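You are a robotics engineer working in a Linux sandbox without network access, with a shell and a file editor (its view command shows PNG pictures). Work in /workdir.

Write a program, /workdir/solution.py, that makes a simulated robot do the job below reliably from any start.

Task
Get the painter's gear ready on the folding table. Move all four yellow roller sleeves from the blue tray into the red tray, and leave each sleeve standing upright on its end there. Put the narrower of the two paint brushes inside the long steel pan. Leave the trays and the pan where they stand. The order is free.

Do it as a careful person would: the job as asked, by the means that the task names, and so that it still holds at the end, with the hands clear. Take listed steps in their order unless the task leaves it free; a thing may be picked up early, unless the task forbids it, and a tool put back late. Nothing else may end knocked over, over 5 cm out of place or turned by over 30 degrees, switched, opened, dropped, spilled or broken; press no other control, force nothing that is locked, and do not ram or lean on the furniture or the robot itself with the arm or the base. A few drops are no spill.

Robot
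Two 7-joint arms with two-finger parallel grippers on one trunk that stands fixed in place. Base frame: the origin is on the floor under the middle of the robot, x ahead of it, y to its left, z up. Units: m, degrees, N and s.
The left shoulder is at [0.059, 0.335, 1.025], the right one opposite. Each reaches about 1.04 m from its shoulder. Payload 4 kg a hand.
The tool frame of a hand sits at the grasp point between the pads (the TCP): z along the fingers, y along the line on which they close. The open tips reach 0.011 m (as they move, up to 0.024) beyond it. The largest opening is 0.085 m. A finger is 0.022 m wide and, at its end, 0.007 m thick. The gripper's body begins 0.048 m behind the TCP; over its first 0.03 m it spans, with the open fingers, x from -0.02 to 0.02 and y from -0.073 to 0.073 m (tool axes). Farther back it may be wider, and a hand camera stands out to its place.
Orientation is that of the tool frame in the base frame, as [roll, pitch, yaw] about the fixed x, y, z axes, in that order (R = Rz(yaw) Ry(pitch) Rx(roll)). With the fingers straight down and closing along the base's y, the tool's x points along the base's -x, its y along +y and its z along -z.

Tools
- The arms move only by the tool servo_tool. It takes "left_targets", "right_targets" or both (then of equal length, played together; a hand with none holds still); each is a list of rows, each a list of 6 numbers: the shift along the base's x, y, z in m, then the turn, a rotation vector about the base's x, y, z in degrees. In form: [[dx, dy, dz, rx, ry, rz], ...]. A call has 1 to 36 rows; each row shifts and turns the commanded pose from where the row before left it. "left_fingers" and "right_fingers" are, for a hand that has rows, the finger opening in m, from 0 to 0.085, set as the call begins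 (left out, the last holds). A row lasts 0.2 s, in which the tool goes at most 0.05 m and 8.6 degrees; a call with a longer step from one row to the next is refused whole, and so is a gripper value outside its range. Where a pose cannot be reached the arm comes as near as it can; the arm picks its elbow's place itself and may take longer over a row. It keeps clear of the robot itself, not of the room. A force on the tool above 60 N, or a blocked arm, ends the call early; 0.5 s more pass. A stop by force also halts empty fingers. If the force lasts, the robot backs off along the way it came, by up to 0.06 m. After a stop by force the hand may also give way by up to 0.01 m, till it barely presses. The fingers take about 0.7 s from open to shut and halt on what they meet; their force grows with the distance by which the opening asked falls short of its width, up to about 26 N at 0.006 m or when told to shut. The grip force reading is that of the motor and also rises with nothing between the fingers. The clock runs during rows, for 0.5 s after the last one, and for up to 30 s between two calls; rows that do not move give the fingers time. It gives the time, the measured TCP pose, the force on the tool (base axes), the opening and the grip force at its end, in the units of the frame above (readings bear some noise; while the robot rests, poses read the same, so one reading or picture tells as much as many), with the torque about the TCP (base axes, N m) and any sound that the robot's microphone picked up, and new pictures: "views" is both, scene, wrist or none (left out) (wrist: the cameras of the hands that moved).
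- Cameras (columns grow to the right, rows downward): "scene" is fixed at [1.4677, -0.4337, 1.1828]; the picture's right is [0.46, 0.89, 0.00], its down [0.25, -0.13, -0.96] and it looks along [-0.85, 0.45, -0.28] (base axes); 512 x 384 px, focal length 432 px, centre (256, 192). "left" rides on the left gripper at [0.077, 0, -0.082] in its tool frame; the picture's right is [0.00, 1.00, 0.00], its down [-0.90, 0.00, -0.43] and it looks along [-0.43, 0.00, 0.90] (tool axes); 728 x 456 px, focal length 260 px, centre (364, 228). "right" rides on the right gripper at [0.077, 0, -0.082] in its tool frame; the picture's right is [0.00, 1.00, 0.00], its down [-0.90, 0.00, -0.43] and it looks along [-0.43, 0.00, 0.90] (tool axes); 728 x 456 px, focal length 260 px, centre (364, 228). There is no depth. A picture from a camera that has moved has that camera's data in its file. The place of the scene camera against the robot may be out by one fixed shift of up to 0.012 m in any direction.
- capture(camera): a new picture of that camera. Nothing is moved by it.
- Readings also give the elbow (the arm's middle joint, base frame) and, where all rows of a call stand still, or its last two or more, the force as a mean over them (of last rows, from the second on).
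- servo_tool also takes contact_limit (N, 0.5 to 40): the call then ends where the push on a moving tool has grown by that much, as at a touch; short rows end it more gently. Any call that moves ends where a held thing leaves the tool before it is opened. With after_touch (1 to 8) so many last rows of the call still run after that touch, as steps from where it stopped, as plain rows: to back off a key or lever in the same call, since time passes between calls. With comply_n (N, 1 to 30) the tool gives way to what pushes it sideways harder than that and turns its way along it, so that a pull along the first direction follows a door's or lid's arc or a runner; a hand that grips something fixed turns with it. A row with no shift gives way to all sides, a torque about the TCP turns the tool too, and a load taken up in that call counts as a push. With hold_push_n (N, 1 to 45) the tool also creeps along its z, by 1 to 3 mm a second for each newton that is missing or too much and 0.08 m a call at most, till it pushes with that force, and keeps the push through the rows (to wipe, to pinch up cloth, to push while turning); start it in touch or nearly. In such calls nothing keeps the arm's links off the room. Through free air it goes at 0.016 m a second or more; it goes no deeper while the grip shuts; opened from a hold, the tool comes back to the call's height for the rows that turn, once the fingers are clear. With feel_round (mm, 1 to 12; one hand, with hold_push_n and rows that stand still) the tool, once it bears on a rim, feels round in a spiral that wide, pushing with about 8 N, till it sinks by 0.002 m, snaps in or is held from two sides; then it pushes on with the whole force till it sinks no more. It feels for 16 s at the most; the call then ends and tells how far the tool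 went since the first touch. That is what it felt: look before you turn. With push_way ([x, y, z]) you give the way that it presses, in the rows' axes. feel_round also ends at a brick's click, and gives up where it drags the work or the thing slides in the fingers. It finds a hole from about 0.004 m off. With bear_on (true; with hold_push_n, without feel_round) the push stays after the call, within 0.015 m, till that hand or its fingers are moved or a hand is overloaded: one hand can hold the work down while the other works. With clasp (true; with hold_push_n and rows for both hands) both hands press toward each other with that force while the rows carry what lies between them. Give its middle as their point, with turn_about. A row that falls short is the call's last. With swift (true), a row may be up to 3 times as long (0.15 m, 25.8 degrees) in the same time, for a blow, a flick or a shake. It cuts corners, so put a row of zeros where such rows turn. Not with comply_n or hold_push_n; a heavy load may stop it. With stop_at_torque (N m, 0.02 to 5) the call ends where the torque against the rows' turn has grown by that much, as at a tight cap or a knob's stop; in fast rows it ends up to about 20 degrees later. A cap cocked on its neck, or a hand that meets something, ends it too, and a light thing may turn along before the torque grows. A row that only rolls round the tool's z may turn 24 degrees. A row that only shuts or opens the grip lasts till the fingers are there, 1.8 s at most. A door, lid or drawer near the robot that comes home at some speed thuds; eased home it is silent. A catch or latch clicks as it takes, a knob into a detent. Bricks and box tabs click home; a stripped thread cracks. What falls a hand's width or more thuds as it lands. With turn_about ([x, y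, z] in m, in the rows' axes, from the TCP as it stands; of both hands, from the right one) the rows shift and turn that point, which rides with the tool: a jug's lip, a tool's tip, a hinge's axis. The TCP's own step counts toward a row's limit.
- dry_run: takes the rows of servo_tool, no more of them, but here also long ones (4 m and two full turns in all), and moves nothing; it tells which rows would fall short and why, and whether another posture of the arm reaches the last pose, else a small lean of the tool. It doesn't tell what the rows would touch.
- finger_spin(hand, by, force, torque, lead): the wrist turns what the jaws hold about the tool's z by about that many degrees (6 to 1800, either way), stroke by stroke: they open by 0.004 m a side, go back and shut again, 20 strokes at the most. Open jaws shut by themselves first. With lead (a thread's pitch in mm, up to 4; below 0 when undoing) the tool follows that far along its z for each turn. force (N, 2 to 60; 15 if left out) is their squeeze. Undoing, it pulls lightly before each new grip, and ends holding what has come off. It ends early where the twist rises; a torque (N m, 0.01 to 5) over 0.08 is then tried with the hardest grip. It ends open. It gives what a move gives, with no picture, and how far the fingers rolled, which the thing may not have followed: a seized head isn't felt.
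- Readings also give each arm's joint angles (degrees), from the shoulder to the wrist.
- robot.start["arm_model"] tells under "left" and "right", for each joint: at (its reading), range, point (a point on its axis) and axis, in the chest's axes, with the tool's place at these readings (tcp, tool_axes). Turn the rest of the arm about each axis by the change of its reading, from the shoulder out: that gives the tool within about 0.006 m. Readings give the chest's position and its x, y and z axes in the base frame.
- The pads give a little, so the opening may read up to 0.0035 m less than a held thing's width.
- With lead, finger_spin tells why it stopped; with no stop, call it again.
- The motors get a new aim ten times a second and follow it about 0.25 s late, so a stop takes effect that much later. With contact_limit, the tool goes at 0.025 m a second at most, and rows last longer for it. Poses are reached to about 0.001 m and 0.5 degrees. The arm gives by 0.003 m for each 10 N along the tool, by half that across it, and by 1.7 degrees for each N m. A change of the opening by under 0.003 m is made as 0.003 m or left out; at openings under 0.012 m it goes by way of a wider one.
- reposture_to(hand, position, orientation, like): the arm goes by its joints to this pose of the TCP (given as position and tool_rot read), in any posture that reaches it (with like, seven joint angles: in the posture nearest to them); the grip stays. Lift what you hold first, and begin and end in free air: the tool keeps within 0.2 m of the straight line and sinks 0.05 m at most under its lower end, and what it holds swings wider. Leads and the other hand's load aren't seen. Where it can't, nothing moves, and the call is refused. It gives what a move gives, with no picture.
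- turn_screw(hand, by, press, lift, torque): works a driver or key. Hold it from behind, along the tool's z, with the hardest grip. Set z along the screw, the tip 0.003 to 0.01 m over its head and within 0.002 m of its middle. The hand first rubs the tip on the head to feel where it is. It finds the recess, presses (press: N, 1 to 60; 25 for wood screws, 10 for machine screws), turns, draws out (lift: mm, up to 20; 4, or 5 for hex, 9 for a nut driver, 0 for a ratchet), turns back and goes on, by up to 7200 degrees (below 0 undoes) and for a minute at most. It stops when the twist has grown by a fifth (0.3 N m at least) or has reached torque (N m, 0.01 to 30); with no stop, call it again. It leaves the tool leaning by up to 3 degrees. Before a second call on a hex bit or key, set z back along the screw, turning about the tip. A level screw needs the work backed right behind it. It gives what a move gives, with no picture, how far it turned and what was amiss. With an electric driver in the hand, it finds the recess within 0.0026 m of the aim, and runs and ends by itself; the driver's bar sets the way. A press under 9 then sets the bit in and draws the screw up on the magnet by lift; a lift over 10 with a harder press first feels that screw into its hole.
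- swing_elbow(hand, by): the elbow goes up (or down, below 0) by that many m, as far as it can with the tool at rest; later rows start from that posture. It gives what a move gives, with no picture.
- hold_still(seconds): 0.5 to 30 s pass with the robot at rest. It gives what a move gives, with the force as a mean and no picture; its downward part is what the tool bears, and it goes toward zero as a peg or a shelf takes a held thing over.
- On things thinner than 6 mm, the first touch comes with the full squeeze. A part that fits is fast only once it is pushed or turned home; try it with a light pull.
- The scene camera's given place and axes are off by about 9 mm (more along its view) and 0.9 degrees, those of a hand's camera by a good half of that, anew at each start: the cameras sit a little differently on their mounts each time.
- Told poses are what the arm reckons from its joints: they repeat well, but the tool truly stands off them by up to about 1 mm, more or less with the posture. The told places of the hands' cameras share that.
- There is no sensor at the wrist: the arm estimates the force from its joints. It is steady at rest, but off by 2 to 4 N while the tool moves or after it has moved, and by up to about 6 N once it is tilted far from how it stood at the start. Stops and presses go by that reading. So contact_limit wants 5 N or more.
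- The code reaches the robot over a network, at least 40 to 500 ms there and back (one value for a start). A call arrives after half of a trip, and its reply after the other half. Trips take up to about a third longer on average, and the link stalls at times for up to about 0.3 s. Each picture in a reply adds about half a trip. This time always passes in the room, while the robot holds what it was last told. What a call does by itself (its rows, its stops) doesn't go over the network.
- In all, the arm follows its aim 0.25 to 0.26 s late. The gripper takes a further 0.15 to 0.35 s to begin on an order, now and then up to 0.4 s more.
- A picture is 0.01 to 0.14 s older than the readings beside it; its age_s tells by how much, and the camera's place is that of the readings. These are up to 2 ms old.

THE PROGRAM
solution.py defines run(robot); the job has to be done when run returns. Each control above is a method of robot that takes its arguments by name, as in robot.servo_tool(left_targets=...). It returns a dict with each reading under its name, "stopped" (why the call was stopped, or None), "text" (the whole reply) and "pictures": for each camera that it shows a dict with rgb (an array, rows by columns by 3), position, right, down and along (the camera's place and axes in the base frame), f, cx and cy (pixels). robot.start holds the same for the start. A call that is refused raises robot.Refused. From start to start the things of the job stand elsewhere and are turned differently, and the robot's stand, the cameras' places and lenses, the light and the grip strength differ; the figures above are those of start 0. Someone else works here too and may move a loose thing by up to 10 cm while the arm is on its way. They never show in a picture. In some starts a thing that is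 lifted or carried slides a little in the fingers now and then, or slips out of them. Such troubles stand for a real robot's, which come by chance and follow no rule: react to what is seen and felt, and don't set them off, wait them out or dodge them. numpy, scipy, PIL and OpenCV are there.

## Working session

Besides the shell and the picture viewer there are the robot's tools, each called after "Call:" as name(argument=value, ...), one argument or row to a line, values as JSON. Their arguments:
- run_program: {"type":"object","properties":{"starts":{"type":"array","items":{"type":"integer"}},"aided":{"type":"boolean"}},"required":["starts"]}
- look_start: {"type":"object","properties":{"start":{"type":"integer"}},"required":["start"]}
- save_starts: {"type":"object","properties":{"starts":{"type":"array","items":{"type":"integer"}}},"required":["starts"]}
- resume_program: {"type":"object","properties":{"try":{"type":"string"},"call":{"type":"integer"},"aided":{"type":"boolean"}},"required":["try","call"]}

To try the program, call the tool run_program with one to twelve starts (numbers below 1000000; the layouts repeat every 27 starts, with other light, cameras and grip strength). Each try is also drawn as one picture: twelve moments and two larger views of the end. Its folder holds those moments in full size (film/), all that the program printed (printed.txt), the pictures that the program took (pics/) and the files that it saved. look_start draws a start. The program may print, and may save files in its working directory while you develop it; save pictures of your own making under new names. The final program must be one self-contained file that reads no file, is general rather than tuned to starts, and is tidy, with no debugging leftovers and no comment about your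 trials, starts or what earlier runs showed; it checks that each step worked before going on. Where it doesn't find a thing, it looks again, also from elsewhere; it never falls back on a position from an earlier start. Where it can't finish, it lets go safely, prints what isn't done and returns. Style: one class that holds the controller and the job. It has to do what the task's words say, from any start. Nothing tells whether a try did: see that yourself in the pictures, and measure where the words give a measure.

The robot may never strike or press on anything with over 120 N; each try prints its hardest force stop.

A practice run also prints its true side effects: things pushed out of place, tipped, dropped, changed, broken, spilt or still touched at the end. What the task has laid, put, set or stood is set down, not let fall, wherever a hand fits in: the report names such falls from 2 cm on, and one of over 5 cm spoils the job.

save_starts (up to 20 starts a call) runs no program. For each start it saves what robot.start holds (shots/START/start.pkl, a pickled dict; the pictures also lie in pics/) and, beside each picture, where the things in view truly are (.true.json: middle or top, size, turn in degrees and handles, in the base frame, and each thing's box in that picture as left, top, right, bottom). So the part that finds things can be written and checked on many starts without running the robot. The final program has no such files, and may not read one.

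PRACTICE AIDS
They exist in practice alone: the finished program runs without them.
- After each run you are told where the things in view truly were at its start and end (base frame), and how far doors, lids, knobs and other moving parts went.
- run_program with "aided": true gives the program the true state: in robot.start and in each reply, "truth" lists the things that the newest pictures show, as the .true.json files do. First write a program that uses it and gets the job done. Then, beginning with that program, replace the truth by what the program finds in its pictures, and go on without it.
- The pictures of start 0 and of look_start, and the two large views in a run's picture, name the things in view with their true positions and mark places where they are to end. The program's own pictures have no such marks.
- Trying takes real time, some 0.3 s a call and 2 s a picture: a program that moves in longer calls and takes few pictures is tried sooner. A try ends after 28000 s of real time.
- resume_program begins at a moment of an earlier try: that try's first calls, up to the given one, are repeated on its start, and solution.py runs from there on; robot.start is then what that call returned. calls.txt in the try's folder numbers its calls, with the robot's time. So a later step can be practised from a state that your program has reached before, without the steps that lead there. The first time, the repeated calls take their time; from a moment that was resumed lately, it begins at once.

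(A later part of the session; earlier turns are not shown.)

```bash
cd /workdir; cat src/30_seeing.py src/40_planning.py
```

```text
    # ---------------------------------------------------------------- finding things

    def balance_colours(self, views):
        """Take each camera's colour cast from the grey of the room."""
        for hand in HANDS:
            pixels = np.vstack([view.rgb[::4, ::4][self.unhidden(view)[::4, ::4] > 0]
                                for view in views if view.hand == hand]).astype(float)
            low, high = pixels.min(1), pixels.max(1)
            grey = pixels[(low > 50) & (high < 240) & (high < 1.6 * low)]
            if len(grey) > 1000:
                self.gains[hand] = np.median(grey / grey.mean(1, keepdims=True), 0)

    def layer(self, view, name):
        """How much each pixel looks like one kind of thing, and how far it could show that thing."""
        if view.layers is None:
            raw = cv2.GaussianBlur(np.float32(view.rgb), (0, 0), 1.0)
            colours = raw / np.float32(self.gains[view.hand])
            light = colours.mean(2) + 20
            r, g, b = cv2.split(colours / light[..., None])
            tint = cv2.dilate(np.ptp([r, g, b], axis=0), np.ones((5, 5)))
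            burnt = np.clip((raw.min(2) - 225) / 25, 0, 1)
            view.layers = {kind: np.float32(np.clip(values, 0, 1)) for kind, values in dict(
                red=(r - g) / 0.3 - 0.8,
                blue=(b - r) / 0.3 - 0.8,
                yellow=np.clip((g - b - 1.5 * abs(r - g)) / 0.09, 0, 1) * np.clip(light / 80 - 0.8, 0, 1) + 0.7 * burnt,
                wood=np.clip(np.minimum(r - g, 1.5 * (g - b)) / 0.09 - 0.2, 0, 1) * np.minimum(2 - (r - g) / 0.25, 1),
                steel=np.minimum(np.hypot(*np.gradient(np.log(light))) / 0.06, 1) * np.minimum(2 - tint / 0.12, 1),
                dark=1.3 - light / 200,
                seen=self.unhidden(view)).items()}
        seen = view.layers["seen"]
        if name in ("red", "blue", "steel"):
            seen = seen * (cv2.dilate(view.layers["yellow"], np.ones((3, 3))) < 0.8)
        return view.layers[name], seen

    def sample(self, view, name, pixels):
        pixels = np.float32(np.clip(pixels, -9, 9999))
        return [cv2.remap(image, pixels, None, cv2.INTER_LINEAR) for image in self.layer(view, name)]

    def plan(self, views, name, pose, radius):
        """A layer as it lies in the xy plane of a pose; the views from straight above count most."""
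        steps = CELL * np.arange(-int(radius / CELL), int(radius / CELL) + 1)
        points = to_base(pose, np.dstack(np.broadcast_arrays(steps, steps[:, None], 0.0)))
        total, weights = 0, 1e-3
        for view in views:
            values, seen = self.sample(view, name, self.project(view, points))
            weight = seen * unit(view.pose[:3, 3] - points)[..., 2] ** 6
            total, weights = total + weight * values, weights + weight
        return np.float32(total / weights), points

    @staticmethod
    def stencil(shape, yaw):
        """A filter that gives the mean of a plan inside a shape's pattern less the mean beside it."""
        radius = int(max(np.linalg.norm(outline, axis=1).max() for outline, _ in shape.pattern) / CELL) + 1
        fine = np.zeros((6 * radius + 3,) * 2, np.float32)
        for outline, value in shape.pattern:
            corners = 3 * (outline @ turn(yaw * UP)[:2, :2].T / CELL + radius) + 1
            cv2.fillPoly(fine, [np.int32(np.round(corners))], value)
        fine /= np.where(fine > 0, np.sum(fine > 0), np.sum(fine < 0))
        return 9 * cv2.resize(fine, (2 * radius + 1,) * 2, interpolation=cv2.INTER_AREA)

    def search(self, views, shape, heights):
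        """The level poses at these heights over the table where a shape's pattern shows: (score, pose)."""
        stencils, found = [self.stencil(shape, yaw) for yaw in shape.yaws], []
        for height in heights:
            plan, points = self.plan(views, shape.layer, pose_of((0.85, 0, self.table + height)), 0.75)
            scores = np.array([cv2.filter2D(plan, -1, stencil, borderType=cv2.BORDER_CONSTANT) for stencil in stencils])
            best = scores.max(0)
            for row, column in np.argwhere((best == cv2.dilate(best, np.ones((13, 13)))) & (best > shape.least)):
                yaw = shape.yaws[np.argmax(scores[:, row, column])]
                found.append((best[row, column], pose_of(points[row, column], turn(yaw * UP))))
        return sorted(found, key=lambda entry: -entry[0])

    def edges(self, view, shape, pose, reach):
        """Pair a shape's outline in a view with the strongest edges within reach of it.

        Gives the visible points in the shape's frame, their outward normals in the picture,
        the edges' pixels, and which of the points have an edge at all.
        """
        points, normals = [], []
        for corners in shape.parts:
            pixels = self.project(view, to_base(pose, corners))
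            hull = cv2.convexHull(np.float32(pixels), returnPoints=False).ravel()
            for a, b in zip(hull, np.roll(hull, -1)):
                count = int(np.linalg.norm(corners[b] - corners[a]) / 0.005) + 1
                points += list(corners[a] + (np.arange(count)[:, None] + 0.5) / count * (corners[b] - corners[a]))
                normals += [unit(pixels[b] - pixels[a])[::-1] * (1, -1)] * count
        points, normals = np.reshape(points, (-1, 3)), np.reshape(normals, (-1, 2))
        span = int(reach * view.f / max(gap(view.pose, pose)[0], 0.1)) + 4
        offsets = np.arange(-span, span + 1)
        pixels = self.project(view, to_base(pose, points))
        values, seen = self.sample(view, shape.outline, pixels[:, None] + offsets[:, None] * normals[:, None])
        drops = (values[:, :-4] - values[:, 4:] + values[:, 1:-3] - values[:, 3:-1]) / 2
        drops *= np.minimum(seen[:, :-4], seen[:, 4:]) > 0.99
        best = np.argmax(drops * (1 - 0.6 * (offsets[2:-2] / span) ** 2), 1)
        weights = np.maximum(drops, 0) ** 2 * (abs(np.arange(drops.shape[1]) - best[:, None]) <= 2)
        targets = pixels + normals * (weights @ offsets[2:-2] / (weights.sum(1) + 1e-9))[:, None]
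        visible = seen[:, span - 3:span + 4].min(1) > 0.99
        return points[visible], normals[visible], targets[visible], drops.max(1)[visible] > 0.2

    def fit(self, views, shape, pose, give=None):
        """Bring a shape's outline onto the edges in the views; the thing found, with the share that fits."""
        views = sorted(views, key=lambda view: -unit(view.pose[:3, 3] - pose[:3, 3])[2])[:4]
        slacks = [1 + 0.001 * view.f / gap(view.pose, pose)[0] for view in views]
        give = shape.give if give is None else give

        def placed(values):
            return pose @ pose_of((values * give)[:3], turn((values * give)[3:]))

        def misses(values):
            moved = placed(values)
            return np.concatenate([
                np.sum((self.project(view, to_base(moved, points)) - targets) * normals, 1)[sharp] / slack
                for view, slack, (points, normals, targets, sharp) in zip(views, slacks, pairs)])

        values = np.zeros(6)
        for reach, tolerance in ((0.02, 4), (0.012, 3), (0.006, 2), (0.003, 1), (0.003, 1)):
            pairs = [self.edges(view, shape, placed(values), reach) for view in views]
            values = least_squares(lambda v: np.r_[misses(v), v], values, loss="cauchy", f_scale=tolerance,
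                                   max_nfev=12).x
        visible = sum(len(points) for points, *_ in pairs)
        return Record(shape=shape, pose=placed(values), visible=visible,
                      share=np.sum(abs(misses(values)) < 1.5) / (visible + 3))

    def find(self, views, shape, heights, tries, adapt=None):
        """The distinct things of a shape in the views, the clearest first."""
        fits = []
        for score, pose in self.search(views, shape, heights)[:tries]:
            thing = self.fit(views, shape, pose)
            fits.append((score, adapt(views, thing) if adapt else thing))
        things = []
        for _, thing in sorted(fits, key=lambda entry: -entry[0] * entry[1].share):
            if thing.share > 0.55 and all(gap(thing.pose, other.pose)[0] > 0.04 for other in things):
                things.append(thing)
        return things

    def find_container(self, views, layer, size):
        return next(iter(self.find(views, container_shape(layer, size), [size.height], 3)), None)

    def find_sleeves(self, views):
        sleeves = self.find(views, STANDING, [FLOOR + SLEEVE_LENGTH], 8)
        if len(sleeves) < SLEEVE_COUNT:
            rest = [self.without(view, sleeves) for view in views]
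            sleeves += self.find(rest, FALLEN, (0.03, 0.06, 0.09), 8)
        return sleeves[:SLEEVE_COUNT]

    def without(self, view, standing):
        """A copy of a view in which these standing sleeves count as hidden."""
        seen = self.layer(view, "yellow")[1].copy()
        body = solid(*((circle(SLEEVE_RADIUS + 0.004), z) for z in (0, -SLEEVE_LENGTH)))
        for sleeve in standing:
            pixels = np.clip(self.project(view, to_base(sleeve.pose, body)), -4000, 4000)
            cv2.fillConvexPoly(seen, cv2.convexHull(np.int32(pixels)), 0)
        return Record(**{**vars(view), "layers": {**view.layers, "seen": seen}})

    def measure_brush(self, views, brush):
        """Fit a brush again with the width that its bristles show, and level if it lies on the table."""
        plan, _ = self.plan(views, "wood", brush.pose @ pose_of((np.mean([FERRULE[1], BRUSH_END]), 0, 0.005)), 0.07)
        profile = plan[:, abs(np.arange(len(plan)) - len(plan) // 2) < 0.02 / CELL].mean(1)
        width = CELL * np.sum(np.clip(5 * profile / (profile.max() + 1e-6) - 2, 0, 1))
        brush = self.fit(views, brush_shape(max(width, 0.02)), brush.pose)
        if to_base(brush.pose, [(-BRUSH_END, 0, 0), (BRUSH_END, 0, 0)])[:, 2].max() > self.table + 0.022:
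            return brush
        level = pose_of((*brush.pose[:2, 3], self.table + BRUSH_THICKNESS / 2), turn(bearing(brush.pose[:, 0]) * UP))
        return self.fit(views, brush.shape, level, LEVEL)

    def find_brushes(self, views):
        """The narrower and the wider brush; once they have been compared, either is known alone."""
        brushes = self.find(views, brush_shape(0.06), (0.008, 0.045, 0.085), 8, self.measure_brush)[:2]
        widths = [brush.shape.width for brush in brushes]
        if self.brush_widths is None and len(brushes) == 2 and np.ptp(widths) > 0.008:
            self.brush_widths = sorted(widths)
        if self.brush_widths is None:
            return None, None
        return [next((brush for brush in brushes if abs(brush.shape.width - width) < np.ptp(self.brush_widths) / 2),
                     None) for width in self.brush_widths]

    # ---------------------------------------------------------------- choosing grips and ways

    def room(self, poses, balls, but=None):
        """How near balls that are carried through these poses come to the table and the things."""
        points = np.vstack([to_base(pose, balls[:, :3]) for pose in poses])
        things = (self.red, self.blue, self.pan, self.brush, self.wide_brush, *self.sleeves)
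        distances = [thing.shape.distance(to_local(thing.pose, points)) for thing in things if thing and thing is not but]
        return np.min(np.min([points[:, 2] - self.table, *distances], 0) - np.tile(balls[:, 3], len(poses)))

    def room_between(self, start, end, balls, but=None):
        distance, angle = gap(start, end)
        return self.room(between(start, end, np.linspace(0, 1, int(distance / 0.012 + angle / 4) + 2)), balls, but)

    def wrist(self, hand, pose):
        """Where the wrist is from its shoulder at a tool pose."""
        return pose[:3, 3] - WRIST_BACK * pose[:3, 2] - self.shoulder[hand]

    def strain(self, hand, pose):
        """How awkward a tool pose is for an arm; infinite beyond its reach."""
        reach, twist, tilt = np.linalg.norm(self.wrist(hand, pose)), abs(twist_of(pose)), tilt_of(pose)
        if not 0.3 < reach < WRIST_REACH or twist > 140 or tilt > 68:
            return np.inf
        return twist / 150 + tilt / 200 + 2 * max(reach - 0.68, 0) - 0.5 * HANDS[hand] * pose[1, 3]

    def raised(self, hand, pose, height):
        """A tool pose lifted to a height, and drawn in as far as the arm's reach asks."""
        pose = shifted(pose, max(height - pose[2, 3], 0) * UP)
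        wrist = self.wrist(hand, pose)
        spare = np.sqrt(max((WRIST_REACH - 0.005) ** 2 - wrist[2] ** 2, 0)) / np.linalg.norm(wrist[:2])
        return shifted(pose, min(spare - 1, 0) * wrist * (1, 1, 0))

    def route(self, hand, start, goal, lowest, balls, but=None):
        """Waypoints up, across and down that keep these balls clear, as low as may be; or None."""
        for height in (lowest, self.high - 0.03, self.high + 0.1):
            up, over = (self.raised(hand, pose, max(height, lowest)) for pose in (start, goal))
            if self.room_between(up, over, balls, but) > 0.015:
                return [up, over, goal]
        return None

    def sleeve_grips(self, sleeve):
        """Grips across a sleeve, near an end that is to be its top.

        A grip's `frame` is the pose of the thing as gripped, and `balls` fill the thing in that frame.
        """
        end = pose_of((SLEEVE_LENGTH / 2, 0, 0), turn((0, 90, 0)))
        frames = [sleeve.pose] if sleeve.shape is STANDING else [
            sleeve.pose @ pose_of(np.zeros(3), turn(yaw * UP)) @ end for yaw in (0, 180)]
        balls = np.array([(0, 0, -z, SLEEVE_RADIUS) for z in np.linspace(SLEEVE_RADIUS, SLEEVE_LENGTH - SLEEVE_RADIUS, 12)]
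                         + [(x, y, 0.006 - SLEEVE_LENGTH, 0.006) for x, y in circle(SLEEVE_RADIUS - 0.006)])
        tilts = (12, 20, 28, 36, 44, 52, 60, -28, -44, -60)
        for frame, depth, twist, tilt in product(frames, (0.031, 0.05), range(0, 360, 15), tilts):
            rotation = attitude(twist, tilt)
            pose = frame @ pose_of(-depth * UP - 0.005 * rotation[:, 2], rotation)
            if abs(pose[2, 1]) < 0.3:
                yield Record(pose=pose, back=0.085 * UP, frame=frame, balls=balls, lift=0.095, press=0.01,
                             open=WIDE_OPEN, squeeze=0.031, held=0.033, release=0.066,
                             cost=abs(tilt_of(pose) - 30) / 80 + 10 * depth + 3 * abs(pose[2, 1]))

    def brush_grips(self, brush, by_ferrule=False):
        """Grips across a brush's handle or ferrule, with the fingertips just clear of what it lies on."""
        width = brush.shape.width
        lengths = np.linspace(-1, 1, 24) * (BRUSH_END - BRUSH_THICKNESS / 2)
        halves = np.interp(lengths, *zip(*HANDLE, (FERRULE[0], width / 2))) - BRUSH_THICKNESS / 2
        balls = np.array([(x, side * y, 0, BRUSH_THICKNESS / 2) for x, y in zip(lengths, halves) for side in (-1, 0, 1)])
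        spots = [(np.mean(FERRULE), round(width, 3))] if by_ferrule else [(HANDLE[1][0], 0.022), (-0.015, 0.018)]
        for (x, held), clear, twist, tilt, skew in product(spots, (0.0025, 0.0065), (0, 180), range(0, 68, 2),
                                                           (0, -15, 15, -30, 30)):
            poses = [pose_of((x, 0, clear - BRUSH_THICKNESS / 2), attitude(twist + extra, tilt))
                     @ pose_of((FINGER_HALF_WIDTH, 0, -fingertip(held))) for extra in (skew, 0)]
            pose = brush.pose @ poses[0]
            # A skewed grip turns the brush into line with the fingers as they shut.
            yield Record(pose=pose, back=-0.1 * pose[:3, 2], frame=pose @ np.linalg.inv(poses[1]), balls=balls,
                         lift=0.11, press=0, open=min(held + 0.024 + abs(skew) / 2000, WIDE_OPEN), squeeze=0,
                         held=held, release=held + 0.009,
                         cost=tilt / 100 + 100 * clear + abs(skew) / 12 + 15 * abs(x - spots[0][0]))

    def rests_in_tray(self, grip):
        """Poses for a gripped sleeve in the red tray, with their costs; the far slots are filled first."""
        source = (self.blue or grip.thing).pose
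        for slot, spin in product(SLOTS, range(0, 360, 15)):
            top = to_base(self.red.pose, (*slot, FLOOR + SLEEVE_LENGTH - TRAY.height))
            frame = pose_of(top, turn(spin * UP))
            yield 8 * gap(frame, grip.frame)[0] - 14 * gap(frame, source)[0], frame

    def rests_in_pan(self, grip):
        """Poses for a gripped brush along the pan; best with the bristles on its floor, and nearly level."""
        for yaw, pitch, rise in product((0, 180), range(0, 22, 3), np.arange(0.001, 0.04, 0.004)):
            middle = rise + BRUSH_END * np.sin(np.radians(pitch))
            yield 30 * (middle + rise), self.pan.pose @ pose_of(
                (0, 0, FLOOR - PAN.height + BRUSH_THICKNESS / 2 + middle), turn(yaw * UP) @ turn((0, pitch, 0)))

    def rests_nearer(self, grip):
        """Poses on the table, nearer to the shoulder, for a brush whose handle is out of reach."""
        inward = bearing(self.shoulder[grip.hand] - grip.frame[:3, 3])
        yaw = bearing(grip.frame[:, 0])
        askew = (inward - yaw + 90) % 180 - 90
        for distance, aside, share in product((0.05, 0.08, 0.11, 0.14), (0, -20, 20, -40, 40), (0, 0.5, 1)):
            spot = grip.frame[:3, 3] + turn((inward + aside) * UP)[:, 0] * distance
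            yield (10 * abs(distance - 0.11) + abs(aside) / 100 + (1 - share) * abs(askew) / 30,
                   pose_of((*spot[:2], self.table + BRUSH_THICKNESS / 2 + 0.001), turn((yaw + share * askew) * UP)))

    def deliveries(self, grip, start):
        """Clear ways from `start` to where the gripped thing may be let go, with their costs, the best first."""
        hold = np.linalg.inv(grip.pose) @ grip.frame
        hand = hand_balls(grip.release)
        laden = np.r_[hand, np.c_[to_base(hold, grip.balls[:, :3]), grip.balls[:, 3]]]
        goals = [(cost, frame @ np.linalg.inv(hold)) for cost, frame in grip.rests(grip)]
        goals = [(cost + self.strain(grip.hand, goal) + gap(grip.pose, goal)[1] / 300, goal) for cost, goal in goals
                 if abs(twist_of(goal) - twist_of(grip.pose)) < 165]
        for cost, goal in sorted(goals, key=lambda entry: entry[0]):
            descent = shifted(goal, grip.lift * UP), shifted(goal, 0.012 * UP)
            if (cost < np.inf and self.room([goal], hand, grip.thing) > 0.003
                    and self.room_between(*descent, laden, grip.thing) > 0.006):
                lowest = max(grip.pose[2, 3], goal[2, 3]) + grip.lift
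                way = self.route(grip.hand, start, goal, lowest, laden, grip.thing)
                if way:
                    yield cost, way

    def options(self, hand, thing, grips, rests):
        """The grips with which a hand can take a thing to a rest: (cost, grip, way), the easiest first."""
        fitting = []
        for grip in grips:
            cost = grip.cost + self.strain(hand, grip.pose)
            room = self.room([grip.pose], hand_balls(grip.open)) if cost < np.inf else 0
            if room > 0.002:
                fitting.append((cost - 25 * min(room, 0.012), Record(**vars(grip), hand=hand, thing=thing, rests=rests)))
        for cost, grip in sorted(fitting, key=lambda entry: entry[0])[:150]:
            ends = shifted(grip.pose, grip.back), shifted(grip.pose, 0.2 * UP)
            if min(self.room_between(grip.pose, end, hand_balls(grip.open)) for end in ends) > 0.002:
                for more, way in islice(self.deliveries(grip, grip.pose), 1):
                    yield cost + more, grip, way

    def choose(self, thing, grips, rests):
        """The best grip that one of the arms can really follow through, with its approach; or None."""
        grips = list(grips)
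        options = merge(*(self.options(hand, thing, grips, rests) for hand in HANDS), key=lambda entry: entry[0])
        for _, grip, way in islice(options, 25):
            hand = grip.hand
            self.park(*(other for other in HANDS if other != hand))
            grip.approach = self.route(hand, self.aim[hand], shifted(grip.pose, grip.back), 0, hand_balls(grip.open))
            if grip.approach and self.reachable(hand, [*grip.approach, grip.pose, *way]):
                return grip
        return None
```

```bash
cd /workdir; cat src/50_handling.py src/60_survey.py src/99_run.py dev/hook.py dev/plain.py
```

```text
    # ---------------------------------------------------------------- picking up and setting down

    def go(self, hand, *waypoints, **options):
        stopped = self.move(hand, *waypoints, **options)
        if stopped:
            raise RuntimeError(f"the {hand} arm didn't get there: {stopped}")

    def go_both(self, goals, **options):
        stopped = self.move_both(goals, **options)
        if stopped:
            raise RuntimeError(f"the arms didn't get there: {stopped}")

    def rise(self, *hands):
        for hand in hands:
            if self.aim[hand][2, 3] < self.high - 0.04:
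                self.move(hand, self.raised(hand, self.aim[hand], self.high))

    def park(self, *hands):
        goals = {hand: pose_of((0.4, HANDS[hand] * 0.5, self.high), attitude(0, 15)) for hand in hands}
        if any(gap(self.aim[hand], goal)[0] > 0.02 for hand, goal in goals.items()):
            self.rise(*hands)
            self.go_both(goals)

    def holding(self, hand):
        return self.opening(hand) > 0.008 and self.state[hand + "_grip_force"] > 3

    def check_hold(self, grip):
        self.servo({grip.hand: [self.aim[grip.hand]] * 3})
        if not self.holding(grip.hand):
            raise RuntimeError(f"the {grip.hand} hand lost what it held")

    def carry(self, grip, waypoints, step=0.025):
        """Move with a load; a stop that leaves the load in the hand and nothing in its way is passed over."""
        for goal in waypoints:
            for _ in range(4):
                distance, angle = gap(self.aim[grip.hand], goal)
                stopped = (distance > 0.001 or angle > 0.5) and self.move(grip.hand, goal, step=step)
                if stopped or not self.holding(grip.hand):
                    self.check_hold(grip)
                if not stopped or "held thing" not in stopped:
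                    break
            if stopped:
                raise RuntimeError(f"the {grip.hand} arm didn't get there: {stopped}")

    def aim_at(self, grip, tolerance):
        """Look at the thing from close by and move the grip with it; returns how far that is."""
        thing = grip.thing
        seen = self.fit([self.snap(grip.hand)], thing.shape, thing.pose, np.minimum(thing.shape.give, LEVEL))
        change = seen.pose @ np.linalg.inv(thing.pose)
        distance, angle = gap(grip.pose, change @ grip.pose)
        if seen.share < 0.5 or distance > tolerance or angle > 6:
            raise RuntimeError("the thing to be picked up isn't where it was")
        thing.pose, grip.pose, grip.frame = seen.pose, change @ grip.pose, change @ grip.frame
        return distance

    def pick_up(self, grip):
        hand = grip.hand
        self.go(hand, *grip.approach, fingers=grip.open)
        self.aim_at(grip, 0.012)
        self.go(hand, shifted(grip.pose, 0.6 * grip.back), step=0.025)
        if self.feel(hand, grip.pose, 10):
            raise RuntimeError(f"the {hand} hand touched something on its way down")
        if self.aim_at(grip, 0.008) > 0.003:
            self.go(hand, grip.pose, step=0.005)
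        self.set_fingers(hand, grip.squeeze, rows=7)
        if not self.holding(hand) or abs(self.opening(hand) - grip.held) > 0.009:
            self.set_fingers(hand, grip.open)
            raise RuntimeError(f"the {hand} hand didn't get a proper hold")
        self.load = grip

    def look_at_container(self, hand, container):
        """Follow a container that has been moved, as far as the hand's camera shows it."""
        view = self.snap(hand)
        seen = self.fit([view], container.shape, container.pose)
        if seen.visible > 30:
            if seen.share < 0.5:
                seen = self.find_container([view], container.shape.layer, container.shape.size)
            if seen is None:
                raise RuntimeError("the container isn't where it was")
            container.pose = seen.pose

    def bring(self, grip, container):
        """Carry the load over its rest, looking at the container there; the tool pose to let go at."""
        hand = grip.hand
        for _ in range(4):
            ways = islice(self.deliveries(grip, self.aim[hand]), 10)
            way = next((way for _, way in ways if self.reachable(hand, way)), None)
            if way is None:
                break
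            arrived = gap(self.aim[hand], way[1])[0] < 0.012
            self.carry(grip, way[:2])
            if arrived or container is None:
                return way[2]
            self.look_at_container(hand, container)
        raise RuntimeError("there is no clear way to set the load down")

    def set_down(self, grip, rest):
        """Lower the load till it bears or is at its rest, let go and draw the hand up; the load's pose."""
        hand, bottom = grip.hand, shifted(rest, -grip.press * UP)
        self.carry(grip, [shifted(rest, 0.035 * UP)], step=0.02)
        for _ in range(2):
            if not self.feel(hand, bottom) or self.aim[hand][2, 3] < rest[2, 3] + 0.005:
                break
        self.check_hold(grip)
        if self.aim[hand][2, 3] > rest[2, 3] + 0.025:
            raise RuntimeError("something is in the way under the load")
        self.release(grip)
        return rest @ np.linalg.inv(grip.pose) @ grip.frame

    def release(self, grip):
        hand = grip.hand
        self.set_fingers(hand, grip.release, rows=7)
        self.load = None
        self.go(hand, shifted(self.aim[hand], 0.1 * UP), step=0.02)

    def let_go_safely(self):
        """After a setback, put a load back where it came from or else down where it is."""
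        grip = self.load
        if grip and self.holding(grip.hand):
            try:
                height = max(self.aim[grip.hand][2, 3], self.high + 0.1 if grip.press else 0, grip.pose[2, 3] + grip.lift)
                self.carry(grip, [self.raised(grip.hand, pose, height) for pose in (self.aim[grip.hand], grip.pose)])
                self.set_down(grip, grip.pose)
            except (RuntimeError, self.robot.Refused):
                if self.load and self.holding(grip.hand):
                    self.feel(grip.hand, shifted(self.aim[grip.hand], (self.table - self.aim[grip.hand][2, 3]) * UP))
                    self.set_fingers(grip.hand, grip.release, rows=7)
        self.load = None
        self.rise(*HANDS)

    # ---------------------------------------------------------------- the job

    def first_views(self):
        """Turn the cameras to the far side of the hands, taking pictures from changing angles."""
        self.go_both({hand: self.raised(hand, self.aim[hand], self.high) for hand in HANDS})
        wound = {hand: np.sign(arm["at"][6] * arm["axis"][6][2]) for hand, arm in self.state["arm_model"].items()}
        views = []
        for x, y, twist, tilt in ((0.48, 0.30, 115, 12), (0.54, 0.30, 55, 25), (0.56, 0.38, 0, 48),
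                                  (0.62, 0.42, -45, 22), (0.72, 0.27, 0, 38)):
            self.go_both({hand: pose_of((x, side * y, self.high), attitude(wound[hand] * twist, tilt, 0))
                          for hand, side in HANDS.items()})
            views += [self.snap(hand) for hand in HANDS]
        return views

    def row_of_views(self, x, tilt, sideways):
        """Four pictures from above, along a line across the table."""
        views = []
        for middle in (sideways, -sideways):
            self.go_both({hand: pose_of((x, middle + 0.28 * side, self.high), attitude(0, tilt))
                          for hand, side in HANDS.items()}, left_fingers=WIDE_OPEN, right_fingers=WIDE_OPEN)
            views += [self.snap(hand) for hand in HANDS]
        return views

    def set_up_cameras(self):
        views = self.first_views()
        for row in (*SURVEY_ROWS, None):
            if self.calibrate(views):
                self.balance_colours(views)
                self.high = self.table + 0.38
                return
            if row:
                views += self.row_of_views(*row)
        raise RuntimeError("the pictures show too little to calibrate the cameras")

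    def survey(self):
        """Find everything afresh, from further places as long as something is missing."""
        self.rise(*HANDS)
        views = self.row_of_views(*SURVEY_ROWS[0])
        for row in SURVEY_ROWS[1:]:
            views += self.row_of_views(*row)
            self.red, self.blue = (self.find_container(views, colour, TRAY) for colour in ("red", "blue"))
            self.pan = self.find_container(views, "steel", PAN)
            self.sleeves = self.find_sleeves(views)
            self.brush, self.wide_brush = self.find_brushes(views)
            if all((self.red, self.blue, self.pan, self.brush)) and len(self.sleeves) == SLEEVE_COUNT:
                return

    @staticmethod
    def inside(thing, container):
        """Whether a thing lies within a container's rim, and under it unless it is a standing sleeve."""
        if not (thing and container):
            return False
        corners = to_local(container.pose, to_base(thing.pose, np.vstack(thing.shape.parts)))
        return (np.all(abs(corners[:, :2]) < container.shape.size.rim)
                and (thing.shape is STANDING or np.all(corners[:, 2] < 0)))

    def is_stood(self, sleeve):
        """Whether a sleeve stands in the red tray where a hand set it down."""
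        return (sleeve.shape is STANDING and self.inside(sleeve, self.red)
                and any(np.linalg.norm(to_local(self.red.pose, sleeve.pose[:3, 3]) - spot) < 0.015
                        or gap(sleeve.pose, pose)[0] < 0.015 for spot, pose in self.stood_at))

    def undone(self):
        missing = SLEEVE_COUNT - sum(map(self.is_stood, self.sleeves))
        notes = [f"{missing} of the roller sleeves not stood in the red tray"] if missing else []
        return notes + ([] if self.inside(self.brush, self.pan) else ["the narrow brush not inside the steel pan"])

    def stand_next_sleeve(self):
        """Stand one more sleeve in the red tray, the nearest first; False if none is left that can be."""
        waiting = [sleeve for sleeve in self.sleeves if self.red and not self.is_stood(sleeve)]
        waiting.sort(key=lambda sleeve: np.linalg.norm((sleeve.pose - self.red.pose)[:2, 3]))
        grips = (self.choose(sleeve, self.sleeve_grips(sleeve), self.rests_in_tray) for sleeve in waiting)
        grip = next(filter(None, grips), None)
        if grip is None:
            return False
        self.pick_up(grip)
        top = self.set_down(grip, self.bring(grip, self.red))
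        top = pose_of((*top[:2, 3], self.table + FLOOR + SLEEVE_LENGTH))
        self.stood_at.append((to_local(self.red.pose, top[:3, 3]), top))
        seen = self.fit([self.snap(grip.hand)], STANDING, top)
        if seen.share < 0.5 or not self.is_stood(seen):
            raise RuntimeError("the sleeve doesn't show where it was set down")
        vars(grip.thing).update(vars(seen))
        return True

    def lay_brush(self):
        """Lay the narrow brush in the pan, or first nearer on the table; False if there is nothing to do."""
        brush = self.brush
        if not (brush and self.pan) or self.inside(brush, self.pan):
            return False
        container, grip = self.pan, self.choose(brush, self.brush_grips(brush), self.rests_in_pan)
        if grip is None:
            container, grip = None, self.choose(brush, self.brush_grips(brush, by_ferrule=True), self.rests_nearer)
        if grip is None:
            return False
        self.pick_up(grip)
        self.set_down(grip, self.bring(grip, container))
        return True

    def work(self):
        """Do what can be done after one survey; whether anything was moved."""
        moved = False
        while self.stand_next_sleeve():
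            moved = True
        return self.lay_brush() or moved

    def run(self):
        setbacks = (RuntimeError, self.robot.Refused)
        idle, notes = 0, ["nothing begun"]
        for rounds_left in reversed(range(ROUNDS)):
            try:
                if self.table is None:
                    self.set_up_cameras()
                self.survey()
                notes = self.undone()
                if not notes or not rounds_left or idle == 2:
                    break
                idle = 0 if self.work() else idle + 1
            except setbacks as setback:
                print("Looking again:", setback)
                self.let_go_safely()
        try:
            self.park(*HANDS)
        except setbacks as setback:
            print("The hands aren't parked:", setback)
        print("Not done: " + "; ".join(notes) if notes else "Done.")

def run(robot):
    PainterJob(robot).run()

# ---- dev harness
import pickle, builtins, time
_lf=open('log.txt','w')
def log(*a): builtins.print(*a,file=_lf,flush=True)
def D(f): return 'None' if f is None else f"{f.share:.2f} {np.round(f.pose[:3,3],3).tolist()} y{bearing(f.pose[:,0]):.0f} p{np.degrees(np.arcsin(f.pose[2,0])):.0f}"+(f" w{f.shape.width:.3f}" if hasattr(f.shape,'width') else '')
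def P(T): return f"{np.round(T[:3,3],3).tolist()} tw{twist_of(T):.0f} ti{tilt_of(T):.0f}"
class Dev(PainterJob):
    def __init__(s,robot):
        s.views=[]; s.truth=[]; s.tag='first'
        cap=robot.capture
        def capture(**k):
            r=cap(**k); s.truth=r.get('truth') or []; return r
        robot.capture=capture
        super().__init__(robot)
    def snap(s,hand):
        v=super().snap(hand); s.views.append(dict(vars(v),truth=s.truth,tag=s.tag,clock=s.state['clock'])); return v
    def servo(s,tracks,**o):
        r=super().servo(tracks,**o)
        for h in tracks:
            T=s.tool(h); log(f"  {s.state['clock']:.1f} {h[0]} n{len(tracks[h])} {np.round(T[:3,3],4).tolist()} tw{twist_of(T):.0f} ti{tilt_of(T):.0f} err{1000*gap(T,tracks[h][-1])[0]:.1f} o{s.opening(h)} g{s.state[h+'_grip_force']} F{s.state[h+'_wrist_force']} j{[round(a) for a in s.state[h+'_joint angles']]}",o or '',(r or '')[:90])
        extra=[l for l in s.state['text'].split('\n') if not l.startswith(('left_','right_','chest','clock','stopped','truth')) and 'joints allow' not in l]
        if extra: log('   TEXT',str(extra)[:300])
        return r
    def survey(s):
        s.tag='survey'; t=time.process_time(); super().survey(); s.tag='work'
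        log('SURVEY %.1fs'%(time.process_time()-t),s.state['clock'],'red',D(s.red),'blue',D(s.blue),'pan',D(s.pan),'\n   brush',D(s.brush),'wide',D(s.wide_brush),'\n   sleeves',' | '.join(D(x) for x in s.sleeves))
    def fit(s,views,shape,pose,give=None):
        f=super().fit(views,shape,pose,give)
        if len(views)==1:
            log('   FIT',len(s.views)-1,shape.layer,D(f),'n',f.visible,'shift',np.round((f.pose-pose)[:3,3]*1000,1).tolist())
            n={'yellow':'roller sleeve','wood':'sash brush'}.get(shape.layer) or 'sash brush'*(shape.layer=='steel') or 'roller sleeve'
            T=s.true(n)
            if T: t=min(T,key=lambda t:np.linalg.norm(np.array(t['centre'])-s.tool(views[0].hand)[:3,3]+[0,0,0.09*(n[0]=='r')])); log('      true',t['centre'],t['yaw'],t['tilt'])
        return f
    def choose(s,thing,grips,rests):
        t=time.process_time(); g=super().choose(thing,grips,rests); log('CHOOSE %.1fs'%(time.process_time()-t),D(thing),rests.__name__,g and (g.hand,P(g.pose),g.open)); return g
    def reachable(s,hand,w):
        r=super().reachable(hand,w)
        if not r: log('   UNREACHABLE',hand,[P(x) for x in w],s.robot.dry_run(**{hand+'_targets':s.rows_through([s.aim[hand],*w])})['text'][:400])
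        return r
    def let_go_safely(s): log('SETBACK',s.state['clock']); super().let_go_safely()
    def save(s):
        pickle.dump(dict(views=s.views,start={k:v for k,v in s.robot.start.items() if k!='pictures'},mount=s.mount,table=s.table),open('views.pkl','wb'))
    def true(s,name): return [t for t in s.truth if t['name']==name and 'centre' in t]
def run(robot):
    j=Dev(robot)
    try: j.run()
    finally: j.save(); log('END',j.state['clock'],j.table,{h:m.round(2).tolist() for h,m in j.mount.items()})
```

Call:
run_program(
  starts=[0],
  aided=true,
)

```text
start 0: the program ran to its end; ended at 415 s after 236 calls; force stops 0; side effects: none; picture: runs/008_start0/film.png
truly, at the start (base frame, m): roller sleeve middle [0.595, -0.11, 0.859], turned 0.0 degrees; brass tee bin top [0.64, -0.33, 0.744], turned 0.0 degrees; roller sleeve middle [0.595, 0.01, 0.859], turned 0.0 degrees; roller sleeve middle [0.685, -0.11, 0.859], turned 0.0 degrees; roller sleeve middle [0.685, 0.01, 0.859], turned 0.0 degrees; sash brush middle [0.898, 0.165, 0.748], turned 150.0 degrees; mud pan middle [0.63, 0.28, 0.78], turned 90.0 degrees; brass tee bin middle [0.64, -0.33, 0.77], turned 0.0 degrees; copper elbow bin middle [0.64, -0.05, 0.77], turned 0.0 degrees
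truly, at the end (base frame, m): roller sleeve middle [0.595, -0.395, 0.859], turned 0.0 degrees; roller sleeve middle [0.594, -0.266, 0.859], turned 0.0 degrees; roller sleeve middle [0.685, -0.393, 0.859], turned 0.0 degrees; roller sleeve middle [0.685, -0.266, 0.859], turned 0.0 degrees; sash brush middle [0.63, 0.271, 0.752], turned 90.0 degrees; mud pan middle [0.63, 0.28, 0.78], turned 90.0 degrees
Looking again: there is no clear way to set the load down
Not done: the narrow brush not inside the steel pan
```

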